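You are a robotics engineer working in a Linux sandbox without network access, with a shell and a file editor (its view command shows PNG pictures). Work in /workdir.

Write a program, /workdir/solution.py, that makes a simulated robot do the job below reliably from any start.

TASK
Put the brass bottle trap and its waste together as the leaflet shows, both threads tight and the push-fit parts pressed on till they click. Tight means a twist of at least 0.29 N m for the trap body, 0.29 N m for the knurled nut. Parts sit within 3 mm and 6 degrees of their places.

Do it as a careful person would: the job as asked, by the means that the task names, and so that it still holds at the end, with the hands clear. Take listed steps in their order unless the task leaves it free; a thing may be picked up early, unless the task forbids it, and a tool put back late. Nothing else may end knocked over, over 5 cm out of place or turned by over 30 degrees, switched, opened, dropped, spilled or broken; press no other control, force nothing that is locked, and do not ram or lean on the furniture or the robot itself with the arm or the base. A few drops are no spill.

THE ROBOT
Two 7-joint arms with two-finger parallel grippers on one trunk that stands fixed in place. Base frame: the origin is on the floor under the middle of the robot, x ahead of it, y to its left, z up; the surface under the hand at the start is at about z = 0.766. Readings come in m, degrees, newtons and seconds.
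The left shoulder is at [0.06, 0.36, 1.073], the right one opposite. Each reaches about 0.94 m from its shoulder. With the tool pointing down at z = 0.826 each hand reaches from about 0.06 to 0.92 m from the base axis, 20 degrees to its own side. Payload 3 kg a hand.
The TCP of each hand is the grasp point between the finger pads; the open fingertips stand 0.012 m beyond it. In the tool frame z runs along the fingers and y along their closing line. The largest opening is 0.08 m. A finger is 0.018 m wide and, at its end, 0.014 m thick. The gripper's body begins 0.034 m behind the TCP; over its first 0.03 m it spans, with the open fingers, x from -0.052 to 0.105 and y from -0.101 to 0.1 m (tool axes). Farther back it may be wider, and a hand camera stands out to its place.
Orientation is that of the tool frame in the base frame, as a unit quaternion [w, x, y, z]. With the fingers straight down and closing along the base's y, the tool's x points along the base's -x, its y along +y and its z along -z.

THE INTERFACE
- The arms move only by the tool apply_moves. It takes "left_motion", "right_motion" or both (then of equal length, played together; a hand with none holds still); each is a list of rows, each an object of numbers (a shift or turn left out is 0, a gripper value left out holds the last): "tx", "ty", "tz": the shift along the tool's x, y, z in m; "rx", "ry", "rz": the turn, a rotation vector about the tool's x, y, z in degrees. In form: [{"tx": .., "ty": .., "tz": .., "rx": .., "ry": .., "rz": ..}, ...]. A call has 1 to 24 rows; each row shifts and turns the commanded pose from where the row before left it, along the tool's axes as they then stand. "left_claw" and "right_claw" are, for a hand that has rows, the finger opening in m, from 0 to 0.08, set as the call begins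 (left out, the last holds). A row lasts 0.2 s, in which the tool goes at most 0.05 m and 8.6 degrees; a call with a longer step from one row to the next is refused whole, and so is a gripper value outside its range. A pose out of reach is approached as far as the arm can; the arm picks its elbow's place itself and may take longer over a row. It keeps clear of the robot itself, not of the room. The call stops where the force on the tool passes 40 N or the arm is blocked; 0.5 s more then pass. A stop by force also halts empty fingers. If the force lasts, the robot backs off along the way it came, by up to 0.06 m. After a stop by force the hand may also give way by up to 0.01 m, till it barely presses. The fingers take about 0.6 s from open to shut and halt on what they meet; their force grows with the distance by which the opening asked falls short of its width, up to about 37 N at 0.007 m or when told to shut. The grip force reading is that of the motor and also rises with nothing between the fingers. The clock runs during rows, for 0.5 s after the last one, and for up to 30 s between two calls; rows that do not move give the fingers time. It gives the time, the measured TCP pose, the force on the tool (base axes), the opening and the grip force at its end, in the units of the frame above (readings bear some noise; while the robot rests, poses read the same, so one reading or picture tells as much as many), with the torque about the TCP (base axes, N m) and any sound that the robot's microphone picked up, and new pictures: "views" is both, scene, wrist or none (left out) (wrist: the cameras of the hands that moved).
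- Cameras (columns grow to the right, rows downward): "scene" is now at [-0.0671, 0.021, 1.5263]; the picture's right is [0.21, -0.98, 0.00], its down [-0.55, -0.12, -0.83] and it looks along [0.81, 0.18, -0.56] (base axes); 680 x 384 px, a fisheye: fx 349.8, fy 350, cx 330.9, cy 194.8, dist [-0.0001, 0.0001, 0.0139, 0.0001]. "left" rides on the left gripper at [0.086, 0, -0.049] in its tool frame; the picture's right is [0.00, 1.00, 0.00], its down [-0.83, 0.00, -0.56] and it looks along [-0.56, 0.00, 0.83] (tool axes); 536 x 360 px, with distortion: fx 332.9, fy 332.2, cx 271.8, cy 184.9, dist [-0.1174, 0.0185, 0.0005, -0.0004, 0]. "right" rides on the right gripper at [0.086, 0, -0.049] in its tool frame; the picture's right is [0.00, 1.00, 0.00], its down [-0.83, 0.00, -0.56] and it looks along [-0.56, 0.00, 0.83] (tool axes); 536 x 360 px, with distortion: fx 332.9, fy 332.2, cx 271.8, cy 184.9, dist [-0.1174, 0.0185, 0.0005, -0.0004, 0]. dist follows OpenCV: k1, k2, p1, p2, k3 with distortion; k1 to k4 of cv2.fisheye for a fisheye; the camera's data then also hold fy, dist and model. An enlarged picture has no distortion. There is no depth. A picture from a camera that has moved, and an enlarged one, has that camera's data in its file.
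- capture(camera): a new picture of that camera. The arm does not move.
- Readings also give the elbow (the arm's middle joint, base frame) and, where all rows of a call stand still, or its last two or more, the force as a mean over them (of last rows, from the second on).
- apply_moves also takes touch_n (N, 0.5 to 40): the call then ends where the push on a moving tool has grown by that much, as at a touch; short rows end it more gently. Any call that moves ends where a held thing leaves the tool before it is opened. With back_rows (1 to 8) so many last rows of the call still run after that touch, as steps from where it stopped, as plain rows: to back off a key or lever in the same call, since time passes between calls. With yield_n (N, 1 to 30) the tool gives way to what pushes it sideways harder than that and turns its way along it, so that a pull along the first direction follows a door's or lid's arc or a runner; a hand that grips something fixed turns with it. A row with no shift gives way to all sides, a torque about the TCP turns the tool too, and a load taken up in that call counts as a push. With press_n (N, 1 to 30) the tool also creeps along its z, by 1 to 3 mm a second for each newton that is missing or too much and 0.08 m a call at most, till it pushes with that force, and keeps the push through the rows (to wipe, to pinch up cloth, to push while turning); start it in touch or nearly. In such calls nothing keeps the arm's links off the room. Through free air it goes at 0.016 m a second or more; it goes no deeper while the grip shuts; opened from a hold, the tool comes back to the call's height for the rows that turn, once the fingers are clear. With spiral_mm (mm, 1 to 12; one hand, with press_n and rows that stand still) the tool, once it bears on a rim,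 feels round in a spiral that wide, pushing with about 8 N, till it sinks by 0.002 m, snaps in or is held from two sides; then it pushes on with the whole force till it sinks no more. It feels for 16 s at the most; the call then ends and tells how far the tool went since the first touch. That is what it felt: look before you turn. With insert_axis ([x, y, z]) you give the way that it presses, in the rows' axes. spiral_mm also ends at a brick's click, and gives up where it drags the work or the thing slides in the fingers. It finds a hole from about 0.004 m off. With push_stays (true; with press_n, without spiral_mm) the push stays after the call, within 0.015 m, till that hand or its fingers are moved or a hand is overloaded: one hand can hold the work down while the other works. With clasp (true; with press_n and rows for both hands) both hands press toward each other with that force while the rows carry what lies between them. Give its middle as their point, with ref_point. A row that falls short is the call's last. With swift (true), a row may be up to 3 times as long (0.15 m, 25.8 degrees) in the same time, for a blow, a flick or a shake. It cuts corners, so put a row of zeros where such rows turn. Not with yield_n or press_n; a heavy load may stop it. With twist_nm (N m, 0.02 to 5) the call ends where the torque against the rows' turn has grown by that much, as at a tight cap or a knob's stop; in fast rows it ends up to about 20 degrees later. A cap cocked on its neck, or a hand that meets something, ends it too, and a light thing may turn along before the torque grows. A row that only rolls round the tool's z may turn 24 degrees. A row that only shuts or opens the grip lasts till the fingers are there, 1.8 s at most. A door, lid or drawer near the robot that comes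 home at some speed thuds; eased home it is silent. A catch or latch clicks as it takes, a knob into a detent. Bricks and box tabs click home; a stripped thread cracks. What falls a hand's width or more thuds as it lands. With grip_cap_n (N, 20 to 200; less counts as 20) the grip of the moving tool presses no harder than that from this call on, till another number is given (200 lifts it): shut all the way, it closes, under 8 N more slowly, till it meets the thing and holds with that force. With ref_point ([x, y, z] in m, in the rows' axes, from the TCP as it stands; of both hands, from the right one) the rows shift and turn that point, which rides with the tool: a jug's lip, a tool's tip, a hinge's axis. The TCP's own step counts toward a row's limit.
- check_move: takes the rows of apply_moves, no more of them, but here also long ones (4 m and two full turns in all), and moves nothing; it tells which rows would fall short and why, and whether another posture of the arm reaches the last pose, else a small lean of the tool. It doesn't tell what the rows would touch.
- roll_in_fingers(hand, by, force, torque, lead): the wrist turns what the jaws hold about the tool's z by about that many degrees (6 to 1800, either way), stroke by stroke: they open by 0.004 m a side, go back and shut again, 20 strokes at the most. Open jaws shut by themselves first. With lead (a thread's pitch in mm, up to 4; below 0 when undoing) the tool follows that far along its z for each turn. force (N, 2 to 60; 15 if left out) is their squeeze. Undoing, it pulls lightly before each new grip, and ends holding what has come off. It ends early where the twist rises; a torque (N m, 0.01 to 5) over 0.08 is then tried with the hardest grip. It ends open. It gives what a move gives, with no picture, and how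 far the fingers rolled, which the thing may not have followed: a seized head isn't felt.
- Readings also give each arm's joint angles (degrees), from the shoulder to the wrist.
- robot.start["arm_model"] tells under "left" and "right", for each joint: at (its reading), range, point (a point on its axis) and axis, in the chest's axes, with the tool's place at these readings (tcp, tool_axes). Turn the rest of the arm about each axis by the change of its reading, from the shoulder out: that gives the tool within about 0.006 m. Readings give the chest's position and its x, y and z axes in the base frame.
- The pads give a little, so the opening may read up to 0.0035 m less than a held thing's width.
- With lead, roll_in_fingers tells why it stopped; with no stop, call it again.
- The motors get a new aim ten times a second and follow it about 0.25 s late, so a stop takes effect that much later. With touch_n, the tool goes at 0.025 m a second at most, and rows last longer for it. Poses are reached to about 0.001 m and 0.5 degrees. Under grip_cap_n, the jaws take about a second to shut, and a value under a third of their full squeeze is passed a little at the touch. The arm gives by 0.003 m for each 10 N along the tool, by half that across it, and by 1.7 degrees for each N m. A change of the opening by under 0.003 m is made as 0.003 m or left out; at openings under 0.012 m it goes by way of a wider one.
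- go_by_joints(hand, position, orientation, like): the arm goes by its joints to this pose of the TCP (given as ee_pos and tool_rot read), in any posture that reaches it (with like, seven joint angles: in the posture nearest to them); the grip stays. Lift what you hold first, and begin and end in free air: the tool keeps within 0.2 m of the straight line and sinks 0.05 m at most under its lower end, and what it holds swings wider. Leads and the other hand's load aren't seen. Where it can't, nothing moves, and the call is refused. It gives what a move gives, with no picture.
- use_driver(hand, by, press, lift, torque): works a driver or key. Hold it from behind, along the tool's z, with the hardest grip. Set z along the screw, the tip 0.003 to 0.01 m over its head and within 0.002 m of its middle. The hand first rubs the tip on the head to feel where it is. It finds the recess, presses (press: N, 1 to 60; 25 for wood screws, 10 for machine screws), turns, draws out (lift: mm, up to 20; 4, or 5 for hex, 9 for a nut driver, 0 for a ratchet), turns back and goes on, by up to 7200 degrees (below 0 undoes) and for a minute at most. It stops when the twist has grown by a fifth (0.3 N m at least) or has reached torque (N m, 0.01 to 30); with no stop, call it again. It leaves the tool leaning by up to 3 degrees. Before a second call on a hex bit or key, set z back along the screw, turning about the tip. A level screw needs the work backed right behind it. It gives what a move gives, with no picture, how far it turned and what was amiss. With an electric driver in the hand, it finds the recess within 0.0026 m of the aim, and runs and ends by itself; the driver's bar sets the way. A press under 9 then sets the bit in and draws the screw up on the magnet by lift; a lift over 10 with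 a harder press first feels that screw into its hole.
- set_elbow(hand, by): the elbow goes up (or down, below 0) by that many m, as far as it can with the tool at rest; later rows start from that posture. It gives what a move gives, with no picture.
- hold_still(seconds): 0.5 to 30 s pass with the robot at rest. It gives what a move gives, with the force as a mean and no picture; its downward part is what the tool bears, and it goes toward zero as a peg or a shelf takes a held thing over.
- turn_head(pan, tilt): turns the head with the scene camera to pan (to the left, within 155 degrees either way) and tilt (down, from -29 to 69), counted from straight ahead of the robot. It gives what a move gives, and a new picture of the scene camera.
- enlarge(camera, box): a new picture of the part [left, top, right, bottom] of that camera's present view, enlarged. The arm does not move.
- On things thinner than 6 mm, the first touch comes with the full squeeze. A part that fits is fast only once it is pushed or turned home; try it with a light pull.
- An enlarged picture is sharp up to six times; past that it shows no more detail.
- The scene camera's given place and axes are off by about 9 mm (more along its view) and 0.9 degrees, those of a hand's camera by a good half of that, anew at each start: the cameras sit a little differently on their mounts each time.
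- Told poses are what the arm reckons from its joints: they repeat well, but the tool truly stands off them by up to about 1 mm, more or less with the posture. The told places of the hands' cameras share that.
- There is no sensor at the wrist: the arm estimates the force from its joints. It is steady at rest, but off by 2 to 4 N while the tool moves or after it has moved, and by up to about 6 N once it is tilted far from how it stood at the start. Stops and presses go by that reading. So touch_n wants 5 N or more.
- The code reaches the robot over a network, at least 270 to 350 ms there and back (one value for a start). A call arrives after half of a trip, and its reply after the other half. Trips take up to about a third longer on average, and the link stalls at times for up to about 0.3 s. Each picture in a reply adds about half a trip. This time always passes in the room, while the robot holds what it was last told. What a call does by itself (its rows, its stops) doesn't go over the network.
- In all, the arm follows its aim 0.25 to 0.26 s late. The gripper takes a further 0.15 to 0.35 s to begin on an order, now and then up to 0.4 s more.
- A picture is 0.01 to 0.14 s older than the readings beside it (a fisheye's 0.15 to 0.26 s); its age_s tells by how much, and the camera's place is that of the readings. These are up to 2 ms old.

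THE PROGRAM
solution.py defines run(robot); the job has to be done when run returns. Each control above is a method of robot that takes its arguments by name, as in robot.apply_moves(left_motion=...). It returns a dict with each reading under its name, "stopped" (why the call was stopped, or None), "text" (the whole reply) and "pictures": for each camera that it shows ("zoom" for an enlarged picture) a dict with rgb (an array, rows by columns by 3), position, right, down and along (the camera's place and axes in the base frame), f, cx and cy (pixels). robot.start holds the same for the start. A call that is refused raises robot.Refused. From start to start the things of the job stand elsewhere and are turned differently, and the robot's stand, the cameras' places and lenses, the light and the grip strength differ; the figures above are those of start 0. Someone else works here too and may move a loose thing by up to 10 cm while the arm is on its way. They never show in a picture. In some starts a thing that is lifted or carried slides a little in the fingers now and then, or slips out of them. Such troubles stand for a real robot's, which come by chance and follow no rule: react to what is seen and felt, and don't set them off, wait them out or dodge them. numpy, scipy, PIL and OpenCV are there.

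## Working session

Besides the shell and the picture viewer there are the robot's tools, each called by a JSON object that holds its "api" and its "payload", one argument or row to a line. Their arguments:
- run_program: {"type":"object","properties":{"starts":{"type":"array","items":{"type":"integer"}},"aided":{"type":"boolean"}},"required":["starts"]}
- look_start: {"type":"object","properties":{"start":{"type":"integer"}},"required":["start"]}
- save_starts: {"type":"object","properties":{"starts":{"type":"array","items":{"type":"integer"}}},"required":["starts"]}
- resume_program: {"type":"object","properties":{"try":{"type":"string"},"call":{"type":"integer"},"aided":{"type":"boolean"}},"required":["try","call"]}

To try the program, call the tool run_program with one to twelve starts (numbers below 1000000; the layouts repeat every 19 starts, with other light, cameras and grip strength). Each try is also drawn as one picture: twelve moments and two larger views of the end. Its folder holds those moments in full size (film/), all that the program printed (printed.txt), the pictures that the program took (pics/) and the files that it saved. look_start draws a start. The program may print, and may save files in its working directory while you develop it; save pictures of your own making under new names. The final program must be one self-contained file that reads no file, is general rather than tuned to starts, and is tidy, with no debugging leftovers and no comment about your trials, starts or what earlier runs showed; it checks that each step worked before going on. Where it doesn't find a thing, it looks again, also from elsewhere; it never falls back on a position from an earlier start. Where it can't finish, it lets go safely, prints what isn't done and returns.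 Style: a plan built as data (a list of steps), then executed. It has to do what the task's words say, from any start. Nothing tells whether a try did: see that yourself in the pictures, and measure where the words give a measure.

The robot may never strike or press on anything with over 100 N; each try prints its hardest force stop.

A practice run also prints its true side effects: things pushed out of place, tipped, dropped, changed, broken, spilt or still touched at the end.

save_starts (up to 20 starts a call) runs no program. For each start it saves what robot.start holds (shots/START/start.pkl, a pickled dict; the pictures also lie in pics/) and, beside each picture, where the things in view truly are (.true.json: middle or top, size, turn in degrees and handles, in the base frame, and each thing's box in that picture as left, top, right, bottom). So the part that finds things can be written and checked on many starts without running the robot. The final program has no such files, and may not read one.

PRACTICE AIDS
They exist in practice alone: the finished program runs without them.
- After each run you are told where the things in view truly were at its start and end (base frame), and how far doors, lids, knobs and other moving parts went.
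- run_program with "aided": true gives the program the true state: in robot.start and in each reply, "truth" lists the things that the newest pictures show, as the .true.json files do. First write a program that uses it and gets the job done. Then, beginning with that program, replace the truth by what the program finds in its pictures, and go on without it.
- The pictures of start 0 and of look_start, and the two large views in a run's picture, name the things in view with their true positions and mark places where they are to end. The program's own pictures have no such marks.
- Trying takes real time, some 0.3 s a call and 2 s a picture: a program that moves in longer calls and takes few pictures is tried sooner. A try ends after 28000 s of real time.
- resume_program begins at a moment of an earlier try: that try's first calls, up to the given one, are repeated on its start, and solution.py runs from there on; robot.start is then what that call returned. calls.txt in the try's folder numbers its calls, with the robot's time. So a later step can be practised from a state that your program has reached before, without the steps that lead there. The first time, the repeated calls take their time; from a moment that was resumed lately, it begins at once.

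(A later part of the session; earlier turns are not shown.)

```bash
cd /workdir; cat src/g_fit.py
```

```text
CLICK_FORCE = 31       # N
PINCH_BULGE = 0.5 * MM  # a ring held by its wall looks that much farther from the fingers than it is


@dataclass
class Grip:
    """A planned grip: the way in, the tool's pose in the part's frame and the fingers' opening."""
    way: Option
    tool: np.ndarray
    opening: float
    final: bool = True  # whether the part can be put on the trap in this grip


def grip_on(part, pose, ground, yaw, tilt):
    """The tool's pose in the part's frame for a grip, or None if the pads would not get hold."""
    dip = FINGERTIP * np.cos(np.radians(tilt)) + 0.009 * abs(np.sin(np.radians(tilt)))
    grip = tool_pose(Z * max(part.pinch * MM, part.tips * MM + dip), yaw, tilt) @ shift(-Y * part.wall * MM)
    down = -(pose @ grip)[2, 2]
    if down < 0.5:
        return None
    tips = apply(pose @ grip, np.array([[-0.009, 0, FINGERTIP], [0.009, 0, FINGERTIP]]))
    grip = grip @ shift(-Z * max(0, ground + 1.2 * MM - tips[:, 2].min()) / down)
    contact = apply(inverse(grip), Z * part.pinch * MM)
    return grip if abs(contact[0]) < 0.007 and contact[2] < 0.011 else None


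def grip_cost(hand, pose, tool):
    """A good grip is from above, with level jaws, and lets the camera see what lies under the part."""
    under = unit(apply(inverse(tool @ hand.mount) @ pose, -Z * HOVER * MM))
    return ((180 - lean_of(tool)) / 40) ** 2 + 20 * tool[2, 1] ** 2 + 1.5 * (abs(under[1]) > 0.43)


def way_in(tool):
    """The tool's poses on the way to a grip, in it and after the lift."""
    return [tool @ shift(-Z * 0.08), tool @ shift(-Z * 0.03), tool, shift(Z * 0.04) @ tool]


def fingertips_at(point, yaw, tilt):
    """The tool's pose with the lower edges of its fingertips either side of a point."""
    return tool_pose(point, yaw, tilt) @ shift([-0.009 * np.sign(round(tilt / 10)), 0, -FINGERTIP])


class Fitter(Bench):
    """Putting the parts on the trap."""

    def __init__(self, robot):
        super().__init__(robot)
        self.origin = None
        self.failed_grips = []

    def put_on(self, step):
        astray = self.origin and not self.hand.load and step.part not in self.room.loose
        if not (astray and self.settle(step)):
            if not self.hand.load:
                self.take(step)
            self.insert(step)
            if not self.settle(step):
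                raise Trouble("it is not seen on the trap")
        self.origin, self.failed_grips = None, []
        self.sounds.clear()

    def placings(self, step, held):
        """The ways to bring a held part down on the trap, from where the camera sees past it."""
        eye = (inverse(held) @ self.hand.mount)[:3, 3]
        sight = np.hypot(*eye[:2]) * HOVER / (HOVER + max(0, eye[2] / MM))
        aside = shift(-unit(eye * [1, 1, 0]) * max(0, step.part.shape.radius + 0.004 - sight))
        lowest = step.mouth + 2 if step.part.wall else step.release  # a finger inside a ring stops on the rim
        return [Option(0, [self.room.on_axis(step.mouth + HOVER, heading) @ aside @ inverse(held),
                           self.room.on_axis(step.mouth + 3, heading) @ inverse(held),
                           self.room.on_axis(lowest, heading) @ inverse(held)])
                for heading in (YAWS if step.heading is None else [step.heading])]

    def plan_grip(self, step):
        """Choose a hand that can both take the part and put it on. Gives the grip, or None."""
        part, room = step.part, self.room
        poses = [room.loose[part]]
        if part.reversible and lean_of(poses[0]) > 45:
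            poses.append(poses[0] @ turn(X * 180, part.shape.centre))
        ground = room.ground(part.middle(poses[0]))[2]
        on_trap = room.rise_of(part, poses[0]) > 0.03
        if part.wall and (on_trap or lean_of(poses[0]) > 20):
            return None
        snug, opening = (part, *room.fitted) if on_trap else (part,), opening_for(part, 14)
        best, limit = None, np.inf
        for tilt, pose in itertools.product((0,) if part.wall else TILTS, poses):
            grips = [grip_on(part, pose, ground, yaw, tilt) for yaw in range(0, 360, 5)]
            tools = [pose @ grip for grip in grips if grip is not None]
            options = [Option(abs(tilt) / 60 + grip_cost(self.hand, pose, tool) + self.tried(tool), way_in(tool))
                       for tool in tools]
            for hand in sorted(self.hands, key=lambda hand: hand is not self.hand):
                extra = 0 if hand is self.hand else 0.2
                taking = best_option(room, hand.arm, options, hand_balls(opening), snug, limit - extra)
                if taking is None:
                    continue
                grip = inverse(pose) @ taking.path[2]
                placing = best_option(room, hand.arm, self.placings(replace(step, heading=None), inverse(grip)),
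                                      hand_balls(opening_for(part, 10)), room.fitted, limit - extra - taking.cost)
                if placing:
                    best, limit = (hand, pose, Grip(taking, grip, opening)), taking.cost + placing.cost + extra
        if best is None:
            return None
        self.hand, room.loose[part], grip = best
        return grip

    def plan_pinch(self, part):
        """Choose a hand that can pinch the part's wall, only to move it. Gives the grip, or None."""
        room, pose, options = self.room, self.room.loose[part], []
        core, opening = apply(pose, part.core()), np.ptp(part.rim()) + 0.014
        ways = unit(np.roll(core, 1, axis=0) - np.roll(core, -1, axis=0))
        for (point, way), yaw, tilt in itertools.product(zip(core[::2], ways[::2]), YAWS, (0, 25, -25)):
            tool = fingertips_at(point, yaw, tilt)
            for shallow, depth in enumerate((0.005, 0.002, 0)) if abs(way @ tool[:3, 1]) < 0.15 else ():
                down = shift(-Z * min(depth, point[2] - room.ground(point)[2] - 1.2 * MM)) @ tool
                cost = abs(tilt) / 25 + (core[:, 2].max() - point[2]) / 0.008 + shallow
                options.append(Option(cost + self.tried(down), way_in(down)))
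        with suppress(Trouble):
            option = self.choose(options, opening, (part, *room.fitted))
            return Grip(option, inverse(pose) @ option.path[2], opening, final=False)

    def tried(self, tool):
        """How often the fingers have closed along that line in vain."""
        return sum(abs(tool[:3, 1] @ other[:3, 1]) > 0.85 for other in self.failed_grips)

    def close_in(self, step):
        """Bring the open hand up to the part, looking at it from afar and from near. Gives the grip."""
        part, room = step.part, self.room
        for _ in range(6):
            if part not in room.loose:
                self.find(part)
            grip = self.plan_grip(step) or (self.plan_pinch(part) if min(part.rim()) else None)
            pose, hand = room.loose[part], self.hand
            if grip is None or not self.gets_to(grip.way):
                self.failed_grips += [pose @ grip.tool] if grip else []
                self.look_again_at(part)
                continue
            hand.open(grip.opening)
            seen = self.examine(part)
            if (seen is None or not agree(part, pose, seen, 0.015)
                    or room.hand_clearance((seen @ grip.tool)[None], hand.balls(), (part, *room.fitted)) < -2 * MM):
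                continue
            pose, tool = seen, seen @ grip.tool
            hand.glide(tool @ shift(-Z * (0.026 + max(0, part.highest(pose) - tool[2, 3]))))
            seen = self.examine(part)
            if seen is not None and agree(part, pose, seen, 0.004):
                return grip
            hand.glide(tool @ shift(-Z * 0.08))
        room.loose.pop(part, None)
        raise Trouble("no hand gets at it")

    def take(self, step):
        part, room = step.part, self.room
        grip = self.close_in(step)
        hand, tool = self.hand, room.loose[part] @ grip.tool
        self.failed_grips.append(tool)
        near = tool @ shift(-Z * np.linalg.norm((hand.pose - tool)[:3, 3]))
        hand.glide(near)
        by_wall = part.wall and grip.final
        if by_wall:
            self.dip_into_ring(tool)
        else:
            hand.feel(tool, 7, 0.004 if grip.final else 0.002)
        if np.linalg.norm((hand.measured - tool)[:3, 3]) > 0.003:
            hand.glide(near)
            raise Trouble("the fingers met something on their way down")
        width = hand.shut(200 if grip.final and not part.wall else 20) / MM
        least, most = (part.width - 3.8, part.width + 2) if grip.final else (2, grip.opening / MM - 6)
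        if not least < width < most:
            hand.open(grip.opening)
            hand.glide(near)
            raise Trouble(f"the fingers shut to {width:.1f} mm")
        self.origin = part, room.loose.pop(part), tool, hand.joints
        hand.load = part, shift(Z * (hand.measured - tool)[2, 3] * bool(by_wall)) @ inverse(grip.tool)
        hand.glide(shift(Z * 0.03) @ hand.pose, 0.015)
        if not grip.final:
            self.set_aside(grip.opening)
            raise Trouble("it first had to be moved to where the fingers can get round it")

    def set_aside(self, opening):
        """Put the pinched part on a free place of the counter. If it hangs, trail it, so that it lies flat."""
        room, hand = self.room, self.hand
        part, held = hand.load
        pose, tilt = hand.pose @ held, np.degrees(np.arcsin(-hand.pose[2, 0]))
        aside = Y * np.sign(part.middle(held)[1]) * np.mean(part.rim())
        if lean_of(pose) > 20:
            trail, tips = 2 * aside, 0.004
        else:
            trail, tips = 0 * Y, max(0, (hand.pose @ inverse(fingertips_at(0 * Z, hand.yaw, tilt)))[2, 3]
                                     - part.lowest(pose))
        options = []
        for y, yaw in itertools.product(np.arange(-0.24, 0.17, 0.08), YAWS):
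            spot = room.ground(apply(room.kit, np.array([-0.19, y, 0])))
            down = fingertips_at(spot + Z * (tips + MM), yaw, tilt) @ shift(-aside)
            crowd = sum(np.linalg.norm(other.middle(place) - spot) < 0.12 for other, place in room.loose.items())
            options.append(Option(10 * crowd + np.linalg.norm(spot - hand.pose[:3, 3]) / 0.2,
                                  [shift(Z * 0.065) @ down @ shift(trail), down]))
        option = self.choose(options, opening, hands=[hand])
        self.travel(option)
        with suppress(Trouble):
            hand.feel(shift(-Z * 2 * MM) @ option.path[1], 7, 0.004)
        hand.open(opening)
        room.loose[part] = shift(room.ground(apply(option.path[1], aside)))
        self.fallen.add(part)
        hand.glide(shift(Z * 0.06) @ hand.pose)

    def dip_into_ring(self, tool):
        """Put a finger into a ring, down to the peg that centres it if there is one."""
        hand = self.hand
        hand.feel(shift(Z * 0.003) @ tool, 7, 0.004)
        hand.feel(shift(-Z * 0.005) @ tool, 7, 0.0015)
        if (tool - hand.measured)[2, 3] > 1.5 * MM:
            hand.glide(tool)

    def line_up(self, step):
        """Hold the part over the trap, and measure both. Gives its pose at height 0 on the axis."""
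        part, room, hand = step.part, self.room, self.hand
        for _ in range(3):
            held = hand.load[1]
            self.travel(self.choose(self.placings(step, held), opening_for(part, 10), room.fitted, [hand]))
            tool, mouth = hand.measured, room.on_axis(step.mouth)[:3, 3]
            pose = tool @ held
            view = hand.look([mouth, pose[:3, 3], apply(pose, Z * part.shape.height)], 0.042)
            lever, blockers = part.middle(pose) - tool[:3, 3], hand.solids()[:6]
            likely = level(0.003) + [swing(tool[:3, axis], 3, lever) for axis in (0, 1)]
            possible = [slide(np.cross(Z, tool[:3, 1]), 0.008), slide(Z, 0.01), swing(tool[:3, 1], 20, lever)]
            hit = fit(view, part, pose, likely, blockers)
            slid = fit(view, part, pose, possible, blockers)[1]
            score, seen = better(hit, fit(view, part, slid, likely + [slide(Z, 0.002)], blockers))
            if score > 0.35:
                hand.load = part, shift(-Y * PINCH_BULGE * bool(part.wall)) @ inverse(tool) @ seen
            self.locate_trap(view, step.onto)
            if lean_of(hand.pose @ hand.load[1]) < 6:
                return room.heading_of(hand.pose @ hand.load[1])
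        raise Trouble("it keeps shifting in the fingers")

    def insert(self, step):
        """Lower the held part onto the trap and let go of it."""
        part, room, hand = step.part, self.room, self.hand
        self.sounds.clear()
        for _ in range(3):
            heading = self.line_up(step)
            held = hand.load[1]
            over, down = (room.on_axis(height, heading) @ inverse(held)
                          for height in (step.mouth + 3, step.release - 3))
            hand.glide(over, 0.015)
            hand.feel(down, 6 if part.wall else 8, 0.001 if part.wall else 0.002)
            if not part.wall and room.height_of(hand.measured @ held) > step.mouth - 2.5:
                hand.play([hand.pose] * 3, press_n=10, spiral_mm=4, insert_axis=(hand.pose[:3, :3].T @ -Z).tolist())
                down = shift(Z * (down - hand.pose)[2, 3]) @ hand.pose
                hand.feel(down, 8)
            if part.wall or room.height_of(hand.measured @ held) < step.mouth - 2.5:
                break
            hand.glide(over)
        else:
            raise Trouble("it does not go on")
        if step.click:
            hand.glide(shift(-Z * 0.011) @ down, MM, touch_n=CLICK_FORCE)
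        hand.open(opening_for(part, 9))
        room.fitted[part] = shift(Z * step.rest * MM) @ turn(Z * heading)
        hand.glide(hand.pose @ shift(-Z * 0.06), 0.02)

    def inspect(self, step):
        """Look at a part on the trap, from a second side if need be. Gives its pose, or None."""
        part, room = step.part, self.room
        seat = room.fitted.pop(part, shift(Z * step.rest * MM))
        top = room.on_axis(step.rest)[:3, 3] + Z * part.shape.height
        centre, radius = top - Z * part.shape.height / 4, part.shape.reach + 0.03
        camera = self.hand.measured @ self.hand.mount
        way = apply(inverse(camera), centre)
        in_sight = unit(way)[2] > 0.9 and way[2] < 0.23 and camera[2, 3] > top[2] + 0.03
        for from_here in (in_sight, False):
            room.fitted[part] = seat
            if not from_here:
                over = room.on_axis(max(step.mouth, room.height_of(shift(top))))[:3, 3]
                self.look_down_on(over, yaw=-50 if self.hand.yaw > 0 else 50)
            pose = self.find_on_trap(self.hand.look(centre, radius), step)
            if pose is not None:
                room.fitted[part] = shift(Z * step.rest * MM) @ turn(Z * room.heading_of(pose))
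                return pose
        return None

    def find_on_trap(self, view, step):
        """The pose of the part in a picture of the trap: in its seat, or else hung up over it."""
        part, room = step.part, self.room
        self.locate_trap(view, step.onto)
        seat = room.kit @ room.fitted.pop(part)
        blockers, mask = self.hand.solids() + room.stack(), view.coloured(part.colour, COLOURS_ON_TRAP)

        def rated(score, pose):
            share = coverage(view, part, [pose], mask, blockers)[0]
            return score * min(1, share / (0.8 if part.colour == "brass" else 0.6)), pose

        def possible(poses):
            if part.props:
                return room.clearance(np.array([apply(pose, part.core()) for pose in poses]), MM / 10) > 0
            return [part.lowest(pose) > seat[2, 3] - 1.5 * MM for pose in poses]

        turning = [swing(Z, 12)] if part.extras else []
        score, pose = fit(view, part, seat, [slide(Z, 0.0015)] + level(0.0005) + turning, blockers)
        sight = part.middle(pose) - view.eye
        seated = rated(score, shift(sight * max(0, (seat - pose)[2, 3]) / sight[2]) @ pose)
        starts = self.perches(step, seat)
        if part.props:
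            starts = np.array(starts)[possible(starts)]
            starts = starts[np.argsort(-coverage(view, part, starts, mask, blockers))[:50]]
        blur = blurs_for(view, part, part.middle(seat))[0]
        rough = [rated(*search(view, part, pose, [slide(Z, 0.004)] + leaning(pose, 10), blur, blockers))
                 for pose in starts]
        hung = [rated(*fit(view, part, pose, [slide(Z, 0.002)] + level(0.002) + leaning(pose, 5), blockers))
                for _, pose in unlike(part, rough, 5, 0.003, 8)]
        hung = [hit for hit in hung if possible([hit[1]])[0]]
        score, pose = better(seated, max(hung, key=lambda hit: hit[0], default=seated))
        return pose if score > 0.4 else None

    def perches(self, step, seat):
        """Poses in which a part may hang up over its seat; a ring may also hook on the rim."""
        part, bore = step.part, step.part.shape.section[:, 0].min()
        poses = [shift(Z * rise * MM) @ seat @ turn(lean, part.shape.centre)
                 for rise in np.arange(3, step.mouth - step.rest + 8, 8)
                 for lean in (0 * X, *(20 * circle(1, 0.8)))[:9 if part.shape.height < 0.02 else 1]]
        for lean, slack, heading in itertools.product(part.props, (0, 0.0035, 0.007), range(0, 360, 20)):
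            out, down = bore * (1 - np.cos(np.radians(lean))) + slack, bore * np.sin(np.radians(lean))
            poses += [self.room.on_axis(step.mouth, heading) @ shift([out, 0, -drop]) @ turn(Y * lean)
                      @ shift(-part.shape.centre) for drop in np.arange(down, -0.004, -0.004)]
        return poses

    def settle(self, step):
        """Press a part down till it sits in its place and has clicked. Tells whether it is on the trap."""
        part, room, felt_down = step.part, self.room, 0
        for presses in range(4):
            pose = self.inspect(step)
            if pose is None:
                return False
            height, lean = room.height_of(pose) - step.rest, lean_of(pose)
            seated = (height < 4 or felt_down) and lean < max(step.lean, 10 * (felt_down > 1))
            clicked = any("snap" in sound or "click" in sound for sound in self.sounds)
            if seated and (clicked or not step.click or felt_down > 1):
                return True
            if presses == 3 or lean > 40:
                break
            felt = self.press(step, pose, presses)
            if seated and felt < -3.5:
                del room.fitted[part]
                return False
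            felt_down += abs(felt) < 1.6
        del room.fitted[part]
        room.loose[part] = pose
        raise Trouble("it does not go down to its seat")

    def press(self, step, pose, presses):
        """Press a part down with the fingertips, one on its higher side. Gives its felt height over its rest."""
        part, room, lean = step.part, self.room, lean_of(pose)
        opening, ledge = part.ledge[0] * MM, step.rest + part.ledge[1]
        top = max(ledge, room.height_of(shift(Z * part.highest(pose)))) + 5
        low_side = heading_of(room.kit[:3, :3].T @ pose[:3, 2]) + 90 * presses * (lean < 8)
        options = []
        for yaw, tilt in itertools.product(YAWS, (0, 15, -15, -62, -75)):
            above, down = (room.on_axis(height) @ fingertips_at(0 * Z, yaw, tilt) for height in (top, ledge + 1))
            cost = abs(tilt) / 15 + min(5, lean / 3) * abs(np.cos(np.radians(yaw - low_side)))
            options.append(Option(cost, [above @ shift(-Z * 0.04), above, down]))
        option = self.choose(options, opening, room.fitted)
        self.travel(option)
        hand, kit = self.hand, room.kit
        hand.open(opening)
        self.locate_trap(hand.look(part.middle(pose), part.shape.reach + 0.03), step.onto)
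        away, above, down = (room.kit @ inverse(kit) @ tool for tool in option.path)
        hand.glide(above, 0.02)
        over_rim = top - max(ledge, step.mouth) - 2
        if lean > 8 and over_rim > 8:
            self.level_out(part, room.kit @ inverse(kit) @ pose, over_rim * MM)
        if step.click:
            hand.glide(shift(-Z * 0.022) @ down, 1.25 * MM, touch_n=CLICK_FORCE)
        else:
            hand.glide(shift(-Z * 0.014) @ down, MM, touch_n=12)
        felt = (hand.measured - down)[2, 3] / MM + 1
        hand.glide(above, 0.02)
        hand.glide(away @ shift(-Z * 0.02))
        return felt

    def level_out(self, part, pose, depth):
        """Meet the high side of a hooked part, which stands nearer to the axis, and follow it down and out."""
        hand, radius = self.hand, part.ledge[0] * MM / 2
        high = apply(pose, unit(pose[2, :3] * [1, 1, 0]) * radius + Z * part.ledge[1] * MM)
        way, end = unit(pose[:3, 2] * [1, 1, 0]), shift(-Z * depth) @ hand.pose
        hand.glide(shift(way * ((high - self.room.kit[:3, 3]) @ way + radius + 0.002)) @ hand.pose)
        if hand.glide(end, MM, touch_n=8):
            hand.glide(shift((end - hand.pose)[:3, 3] * [1, 1, 0]) @ hand.pose, MM)

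    def recover(self):
        """After trouble: put down what is held where it came from, and let go."""
        hand, room = self.hand, self.room
        if hand.load:
            part, pose, tool, joints = self.origin
            self.gets_to(Option(0, [shift(Z * 0.04) @ tool], joints))
            hand.feel(shift(Z * ((tool - hand.pose)[2, 3] - 0.003)) @ hand.pose, 7)
            room.loose[part] = hand.pose @ inverse(tool) @ pose
        elif self.origin and self.origin[0] not in (*room.loose, *room.fitted):
            part, pose, tool, _ = self.origin
            self.fallen.add(part)
            if not hand.opening and np.linalg.norm((hand.pose - tool)[:2, 3]) < 0.02:
                room.loose[part] = pose
            elif not hand.opening and np.linalg.norm((hand.pose - room.kit)[:2, 3]) > 0.13:
                self.origin = None  # too far off for it to have fallen on the trap
        if not hand.opening:
            hand.open(min(0.08, hand.reading("gripper_width") + 0.01))
            hand.glide(hand.pose @ shift(-Z * 0.05), 0.02, touch_n=12)


def opening_for(part, play):
    return min(0.08, (part.width + play) * MM)
```

```bash
cd /workdir; cat src/d_room.py src/e_hand.py
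```

```text
# ---------------------------------------------------------------- the room and the arms

COUNTER_HEIGHT = 0.766
# In the kit's frame: the origin is on the board under the bottle, x points at the leaflet.
COUNTER = Block((-355, 350), (-385, 900), (-800, -9))
BOARD = Block((-100, 210), (-370, 210), (-9, 0))
LEAFLET = Block((0, 100), (-370, 50), (0, 306)), shift(X * 0.0945) @ turn(Y * 12.8)
JUG = Turned([(0, 0), (62, 0), (62, 138), (0, 138)]), shift([0.272, 0.24, 0])
KEEP_OUT = [
    Block((-90, 350), (228, 900), (-9, 38)),       # small toiletries beside the board
    Block((-150, 350), (295, 900), (-9, 60)),
    Block((100, 350), (300, 900), (-9, 275)),      # tall bottles
    Block((250, 350), (-385, 900), (-9, 120)),     # glasses behind the board
    Block((190, 350), (-24, 900), (535, 1500)),    # wall cupboard
    Block((350, 900), (-900, 900), (-800, 1500)),  # walls
    Block((-900, 900), (-900, -685), (-800, 1500))]
TRUNK = Block((-300, 110), (-170, 170), (0, 1650))

# In the tool's frame.
FINGERTIP = 0.012
HAND_BODY = np.vstack([block.skin(0.013) for block in (
    Block((-22, 22), (-102, 102), (-100, -34)), Block((-32, 32), (-65, 65), (-105, -50)),
    Block((-52, -32), (-18, 18), (-100, -48)), Block((66, 106), (-20, 20), (-69, -30)))])


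def fingers(opening):
    """The two fingers at an opening, as solids in the tool's frame."""
    return [(block, turn(Z * side) @ shift(Y * opening / 2)) for side in (0, 180) for block in (
        Block((-9, 9), (0, 15.5), (3, 12)), Block((-9, 9), (0, 20), (-8, 3)),
        Block((-10.5, 10.5), (0, 27), (-34, -8)))]


def hand_balls(opening, load=None):
    """The hand and what it holds, as bunches of points in the tool's frame with a margin for each."""
    groups = [(HAND_BODY, 4 * MM)]
    groups += [(apply(pose, block.skin(0.01)), MM / 2) for block, pose in fingers(opening)]
    if load:
        groups += [(apply(pose, shape.skin(0.012)), 2 * MM) for shape, pose in load[0].solids(load[1])]
    balls = np.vstack([np.c_[points, np.full(len(points), margin)] for points, margin in groups])
    bunches = [np.resize(balls, (len(balls) // 32 * 32 + 32, 4))]
    while len(bunches) < 32:
        bunches = [half for bunch in bunches
                   for half in np.split(bunch[bunch[:, np.ptp(bunch, axis=0).argmax()].argsort()], 2)]
    return np.array(bunches)[..., :3], np.array(bunches)[..., 3]


class Room:
    """Where the kit and its parts are, and what the arms have to keep clear of."""

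    def __init__(self, kit):
        self.kit = kit
        self.loose = {}
        self.fitted = {BOTTLE: np.eye(4)}

    def pose_of(self, part):
        return self.kit @ self.fitted[part] if part in self.fitted else self.loose[part]

    def on_axis(self, height, heading=0.0):
        """The pose of an upright part on the trap's axis, with its foot at a height in mm."""
        return self.kit @ shift(Z * height * MM) @ turn(Z * heading)

    def height_of(self, pose):
        return (pose[2, 3] - self.kit[2, 3]) / MM

    def heading_of(self, pose):
        return heading_of(self.kit[:3, :3].T @ pose[:3, 0])

    def stack(self, but=None):
        return [solid for part in self.fitted if part is not but
                for solid in part.solids(self.pose_of(part))]

    def ground(self, points):
        """The points on the stand, the board or the counter that lie under these points."""
        local = apply(inverse(self.kit), points)
        local[..., 2] = COUNTER.high[2]
        for block in (BOARD, STAND):
            over = ((local > block.low) & (local < block.high))[..., :2].all(axis=-1)
            local[..., 2] = np.where(over, block.high[2], local[..., 2])
        return apply(self.kit, local)

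    def rise_of(self, part, pose):
        """How far a part is off the ground."""
        return part.lowest(pose) - self.ground(part.middle(pose))[2]

    def spots(self):
        """A grid of the places where a loose part can be."""
        local = np.mgrid[-0.34:0.22:0.004, -0.38:0.33:0.004, 0:1].reshape(3, -1).T
        block, pose = LEAFLET
        return self.ground(apply(self.kit, local[block.distance(apply(inverse(pose), local)) > 0.008]))

    def solids(self, snug):
        """All solids, each with whether the hand may come close to it."""
        yield from ((block, self.kit, True) for block in (COUNTER, BOARD))
        yield from ((block, self.kit, False) for block in KEEP_OUT)
        yield from ((shape, self.kit @ pose, False) for shape, pose in (LEAFLET, JUG))
        yield TRUNK, np.eye(4), False
        for part in (*self.fitted, *self.loose):
            yield from ((*solid, part in snug) for solid in part.solids(self.pose_of(part)))

    def clearance(self, points, margins, snug=(), enough=0.04):
        """The least free gap round each set of balls; close work counts only where it touches."""
        least = np.full(points.shape[:-2], enough)
        margins, centres = np.broadcast_to(margins, points.shape[:-1]), points.mean(axis=-2)
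        reach = (np.linalg.norm(points - centres[..., None, :], axis=-1) + margins).max(axis=-1)
        for shape, pose, close in self.solids(snug):
            near = shape.distance(apply(inverse(pose), centres)) < reach + np.maximum(least, 0) * (not close)
            gaps = (shape.distance(apply(inverse(pose), points[near])) - margins[near]).min(axis=-1)
            least[near] = np.minimum(least[near], np.where(close & (gaps >= 0), enough, gaps))
        return least

    def hand_clearance(self, poses, balls, snug=()):
        """The least free gap round a hand in each of the poses."""
        poses = poses[..., None, :, :]
        points = balls[0] @ np.swapaxes(poses[..., :3, :3], -1, -2) + poses[..., None, :3, 3]
        return self.clearance(points, balls[1], snug, 0.02).min(axis=-1)

    def gaps(self, arm, postures, balls):
        """The least free gap round an arm and its hand in each posture."""
        tools = arm.forward(postures.reshape(-1, 7))[0].reshape(*postures.shape[:-1], 4, 4)
        return np.minimum(self.hand_clearance(tools, balls), self.clearance(arm.balls(postures), arm.RADII))


class Arm:
    """The kinematics of one arm, for many postures (rows of joint angles) at once."""

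    RADII = np.array([75, 75, 75, 70, 60, 50, 70, 65, 65, 65, 58]) * MM
    EASY = np.array([15, 10, 0, 105, 0, 65, -20])

    def __init__(self, model, chest):
        self.zero = np.array(model["at"])
        self.low, self.high = np.array(model["range"]).T
        self.points = apply(chest, np.array(model["point"]))
        self.axes = unit(np.array(model["axis"])) @ chest[:3, :3].T
        self.tool = shift(model["tcp"])
        self.tool[:3, :3] = Rotation.from_matrix(np.array(model["tool_axes"]).T).as_matrix()
        self.tool = chest @ self.tool
        spread = np.array([60, 45, 75, 45, 120, 55, 130]) * np.random.default_rng(0).uniform(-1, 1, (24, 7))
        spread[:3, :6], spread[:3, 6] = 0, (-110, 0, 80)
        self.seeds = self.EASY + spread

    def forward(self, joints):
        """The tool's pose, and a point on and the direction of each joint's axis."""
        turned, moved = np.eye(3) * np.ones((len(joints), 1, 1)), np.zeros((len(joints), 3))
        points, axes = [], []
        for point, axis, angle in zip(self.points, self.axes, (joints - self.zero).T):
            points.append(turned @ point + moved)
            axes.append(turned @ axis)
            turned = turned @ Rotation.from_rotvec(angle[:, None] * axis, degrees=True).as_matrix()
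            moved = points[-1] - turned @ point
        chain = np.eye(4) * np.ones((len(joints), 1, 1))
        chain[:, :3, :3], chain[:, :3, 3] = turned, moved
        return chain @ self.tool, np.stack(points, axis=1), np.stack(axes, axis=1)

    def solve(self, goals, joints, rounds):
        """The postures nearest to the given ones that reach the goals, and whether they do."""
        joints, off = joints.copy(), np.ones(len(joints), bool)
        for _ in range(rounds):
            tools, points, axes = self.forward(joints[off])
            turns = Rotation.from_matrix(goals[off, :3, :3] @ np.swapaxes(tools[:, :3, :3], 1, 2))
            misses = np.c_[goals[off, :3, 3] - tools[:, :3, 3], turns.as_rotvec() / 4]
            slopes = np.concatenate([np.cross(axes, tools[:, None, :3, 3] - points), axes / 4], axis=2)
            weights = np.linalg.solve(np.swapaxes(slopes, 1, 2) @ slopes + 3e-4 * np.eye(6), misses[..., None])
            steps = np.degrees(slopes @ weights)[..., 0]
            steps /= np.maximum(1, abs(steps).max(axis=1, keepdims=True) / 17)
            joints[off] = np.clip(joints[off] + steps, self.low, self.high)
            off[off] = np.linalg.norm(misses, axis=1) > MM
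            if not off.any():
                break
        return joints, ~off

    def follow(self, paths, joints, rounds=14):
        """The postures along each path of poses, and whether the whole path is reached."""
        postures, reached = [], True
        for goals in np.swapaxes(paths, 0, 1):
            joints, there = self.solve(goals, joints, 14 if postures else rounds)
            postures.append(joints)
            reached = reached & there
        return np.stack(postures, axis=1), reached

    def play(self, postures):
        """How far the joints stay from their stops."""
        return np.minimum(postures - self.low, self.high - postures).min(axis=-1)

    def balls(self, postures):
        """The middles of the balls of RADII that cover the links from the elbow on."""
        tools, points, axes = self.forward(postures.reshape(-1, 7))
        elbow, wrist, side, back = points[:, 3], points[:, 4], axes[:, 5], -tools[:, :3, 2]
        up = axes[:, 4] * np.sign(((elbow - wrist) * axes[:, 4]).sum(axis=1, keepdims=True))
        balls = [points[:, 2], elbow + 0.04 * axes[:, 3], elbow - 0.04 * axes[:, 3], wrist + 0.25 * up,
                 wrist + 0.17 * up + 0.05 * side, wrist + 0.09 * up + 0.08 * side, wrist + 0.075 * side,
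                 wrist - 0.01 * side, *(tools[:, :3, 3] + back * way for way in (0.232, 0.167, 0.125))]
        return np.stack(balls, axis=1).reshape(*postures.shape[:-1], -1, 3)


@dataclass
class Option:
    """A way of doing something: the tool's poses, its cost and, once solved, the first posture."""
    cost: float
    path: list
    joints: np.ndarray = None


def best_option(room, arm, options, balls, snug=(), limit=np.inf):
    """The cheapest option under the limit that the arm can follow with room to spare, or None."""
    options = [option for option in options if option.cost < limit]
    if not options:
        return None
    paths = np.array([option.path for option in options])
    gaps = room.hand_clearance(paths, balls, snug).min(axis=1)
    costs = np.array([option.cost for option in options]) + 2.5 * np.clip(1 - gaps / 0.02, 0, 1) ** 2
    order = [i for i in np.argsort(costs) if gaps[i] >= 0]
    best = None
    while order and costs[order[0]] < limit:
        batch, order = np.repeat(order[:8], len(arm.seeds)), order[8:]
        seeds = np.resize(arm.seeds, (len(batch), 7))
        postures, reached = arm.follow(paths[batch], seeds, rounds=35)
        play = arm.play(postures).min(axis=1)
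        gap = room.clearance(arm.balls(postures), arm.RADII).min(axis=1)
        totals = (costs[batch] + 3 * np.clip(1 - play / 30, 0, 1) + 1.5 * np.clip(1 - gap / 0.04, 0, 1)
                  + (((postures - arm.EASY) / (arm.high - arm.low)) ** 2).sum(axis=2).mean(axis=1))
        smooth = abs(np.diff(postures[..., :6], axis=1)).max(axis=(1, 2), initial=0) < 50
        totals[~(reached & smooth & (play > 8) & (gap > 0))] = np.inf
        i = totals.argmin()
        if totals[i] < limit:
            limit = totals[i]
            best = Option(limit, options[batch[i]].path, postures[i, 0])
    return best


SIDESTEPS = (0, 0), (-0.08, 0), (-0.1, 0.06), (-0.1, -0.06)
RISES = 0, 0.03, 0.06, 0.1, 0.15, 0.2, 0.26, 0.32


def clear_routes(room, arm, joints, start, goal, goal_joints, balls):
    """Routes between two poses, the lowest first: straight up, across by joints, straight down.

    A route is given as the two ends of its crossing and the posture at the second one.
    """
    low, legs = min(start[2, 3], goal[2, 3]), []
    for end, posture in (start, joints), (goal, goal_joints):
        ways = [room.kit[:3, :3] @ [x, y, max(0, low + rise - end[2, 3])]
                for x, y in SIDESTEPS for rise in RISES]
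        paths = np.array([[shift(way * share) @ end for share in np.linspace(0, 1, 5)] for way in ways])
        postures, reached = arm.follow(paths, np.tile(posture, (len(ways), 1)))
        gaps = room.gaps(arm, postures, balls)
        clear = (gaps > min(0.002, gaps[0, 0] - MM)).all(axis=1)
        supple = arm.play(postures[:, -1]) > min(8, arm.play(posture) - 1)
        legs.append((paths[:, -1], postures[:, -1], gaps[0, 0], reached & clear & supple))
    (ups, firsts, first_gap, rising), (overs, lasts, last_gap, sinking) = legs
    wanted = np.minimum(0.015, np.linspace(first_gap, last_gap, 22) - 2 * MM)
    for level_ones in True, False:
        pairs = np.argwhere(np.outer(rising, sinking) & (np.eye(len(ups)) == level_ones))
        if len(pairs):
            gaps = np.vstack([room.gaps(arm, np.linspace(firsts[i], lasts[j], 22, axis=1), balls)
                              for i, j in (batch.T for batch in np.array_split(pairs, len(pairs) // 20 + 1))])
            order = np.argsort(np.maximum(wanted - gaps, 0).max(axis=1), kind="stable")
            pairs = pairs[order][(gaps[order] > np.minimum(wanted, 0.004)).all(axis=1)]
        if len(pairs):
            break
    return [(ups[i], overs[j], lasts[j]) for i, j in pairs]


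# ---------------------------------------------------------------- cameras and hands

ROW = "tx", "ty", "tz", "rx", "ry", "rz"


class Camera:
    def __init__(self, robot, name):
        self.robot, self.name = robot, name
        self.lens = robot.start["pictures"][name]
        image = self.lens["rgb"] + 3.0
        self.grey = np.percentile(image[..., 2] / image[..., 0], 70)
        self.correction = np.eye(4)

    def look(self, pose, points):
        """An enlarged picture of the points, from the camera at a pose."""
        local = apply(inverse(pose), points)
        across = np.hypot(local[:, :1], local[:, 1:2]) + 1e-9
        reach = np.minimum(np.arctan2(across, local[:, 2:]), 1.2)
        if self.lens["model"] != "fisheye":
            reach = reach + reach ** 3 / 4
        pixels = [self.lens["cx"], self.lens["cy"]] + self.lens["f"] * reach * local[:, :2] / across
        size = np.array(self.lens["rgb"].shape[1::-1])
        low = np.clip(pixels.min(axis=0), 0, size - 60)
        high = np.clip(pixels.max(axis=0), low + 60, size)
        reply = self.robot.enlarge(camera=self.name, box=[int(edge) for edge in (*low, *high)])
        return View(reply["pictures"]["zoom"], self.correction, self.grey)


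class Hand:
    """One arm with its gripper and camera. It keeps track of the pose last asked of it."""

    def __init__(self, robot, side, sounds):
        self.robot, self.side, self.sounds, self.reply = robot, side, sounds, robot.start
        chest = shift(robot.start["chest position"])
        chest[:3, :3] = np.array(robot.start["chest axes"]).T
        self.arm = Arm(robot.start["arm_model"][side], chest)
        self.camera = Camera(robot, side)
        self.mount = inverse(self.measured) @ camera_pose(self.camera.lens)
        self.rest = tool_pose([0.33, 0.41 if side == "left" else -0.41, 1.08])
        self.pose = self.measured
        self.opening = self.grasped = self.reading("gripper_width")
        self.load = None

    def reading(self, name):
        return np.array(self.reply[f"{self.side}_{name}"], float)

    @property
    def measured(self):
        pose = shift(self.reading("ee_pos"))
        pose[:3, :3] = Rotation.from_quat(np.roll(self.reading("tool_rot"), -1)).as_matrix()
        return pose

    @property
    def yaw(self):
        return wrapped(heading_of(self.pose[:3, 1]) - 90)

    @property
    def joints(self):
        return self.reading("joint angles")

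    def solids(self):
        """The fingers, and the part between them, as things that hide others."""
        held = self.load[0].solids(self.load[1]) if self.load else []
        return [(shape, self.measured @ pose) for shape, pose in fingers(self.reading("gripper_width")) + held]

    def balls(self):
        return hand_balls(self.reading("gripper_width"), self.load)

    def look(self, centres, radius):
        """An enlarged picture of one or more points and what lies within a radius of them."""
        camera = self.measured @ self.mount
        around = radius * circle(1, 0.3) @ camera[:3, :3].T
        return self.camera.look(camera, np.vstack([centre + around for centre in np.atleast_2d(centres)]))

    def note(self, reply, goal, any_stop=False):
        """Take in the reply to a move. Tells whether a guard ended it; other stops are trouble."""
        self.reply, stop = reply, reply["stopped"] or ""
        self.sounds += [line for line in reply["text"].splitlines() if line.startswith("heard")]
        way, measured = goal[:3, 3] - self.pose[:3, 3], self.measured
        if "row's line" in stop and way.any():
            goal = shift(unit(way) * (unit(way) @ (measured - goal)[:3, 3])) @ goal
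        elif stop or np.linalg.norm((measured - goal)[:3, 3]) > 0.015:
            goal = measured
        self.pose = goal
        if self.load and ("left the tool" in stop or self.reading("gripper_width") < self.grasped / 3):
            self.load = None
            raise Trouble("it slipped out of the fingers")
        if stop and "asked" not in stop and not any_stop:
            raise Trouble(f"the {self.side} hand was stopped: {stop}")
        return bool(stop)

    def play(self, poses, **options):
        """Go through the poses, one row each. Tells whether a guard ended the move."""
        for first in range(0, len(poses), 24):
            rows, goal = [], self.pose
            for pose in poses[first:first + 24]:
                step = inverse(goal) @ pose
                way, rotation = step[:3, 3].round(4), rotation_of(step).round(1)
                rows.append(dict(zip(ROW, np.r_[way, rotation].tolist())))
                goal = goal @ shift(way) @ turn(rotation)
            reply = self.robot.apply_moves(**{f"{self.side}_motion": rows}, **options)
            if self.note(reply, goal, "spiral_mm" in options):
                return True
        return False

    def glide(self, goal, step=0.04, **options):
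        """Go straight to a pose, in rows of at most a step."""
        way, rotation = (goal - self.pose)[:3, 3], rotation_of(goal @ inverse(self.pose))
        count = int(max(np.linalg.norm(way) / step, np.linalg.norm(rotation) / 8)) + 1
        return self.play([shift(way * share) @ turn(rotation * share, self.pose[:3, 3]) @ self.pose
                          for share in np.arange(1, count + 1) / count], **options)

    def feel(self, goal, force, step=0.002):
        """Go toward a pose till something resists with a force. Tells whether something did."""
        before = None
        while self.glide(goal, step, touch_n=force):
            if before is not None and np.linalg.norm(self.measured[:3, 3] - before) < MM:
                return True
            before = self.measured[:3, 3]
        return False

    def swing_to(self, goal, joints):
        """Go to a pose by the joints."""
        rotation = np.roll(Rotation.from_matrix(goal[:3, :3]).as_quat(), 1)
        self.note(self.robot.go_by_joints(hand=self.side, position=goal[:3, 3].tolist(),
                                          orientation=rotation.tolist(), like=joints.tolist()), goal)

    def open(self, width):
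        self.load = None
        if abs(width - self.opening) > MM:
            self.opening = width
            self.play([self.pose], **{f"{self.side}_claw": float(width)})

    def shut(self, force=200):
        """Shut the fingers, and give the width of what they hold."""
        self.opening = 0.0
        self.play([self.pose], grip_cap_n=force, **{f"{self.side}_claw": 0.0})
        self.grasped = float(self.reading("gripper_width"))
        return self.grasped
```

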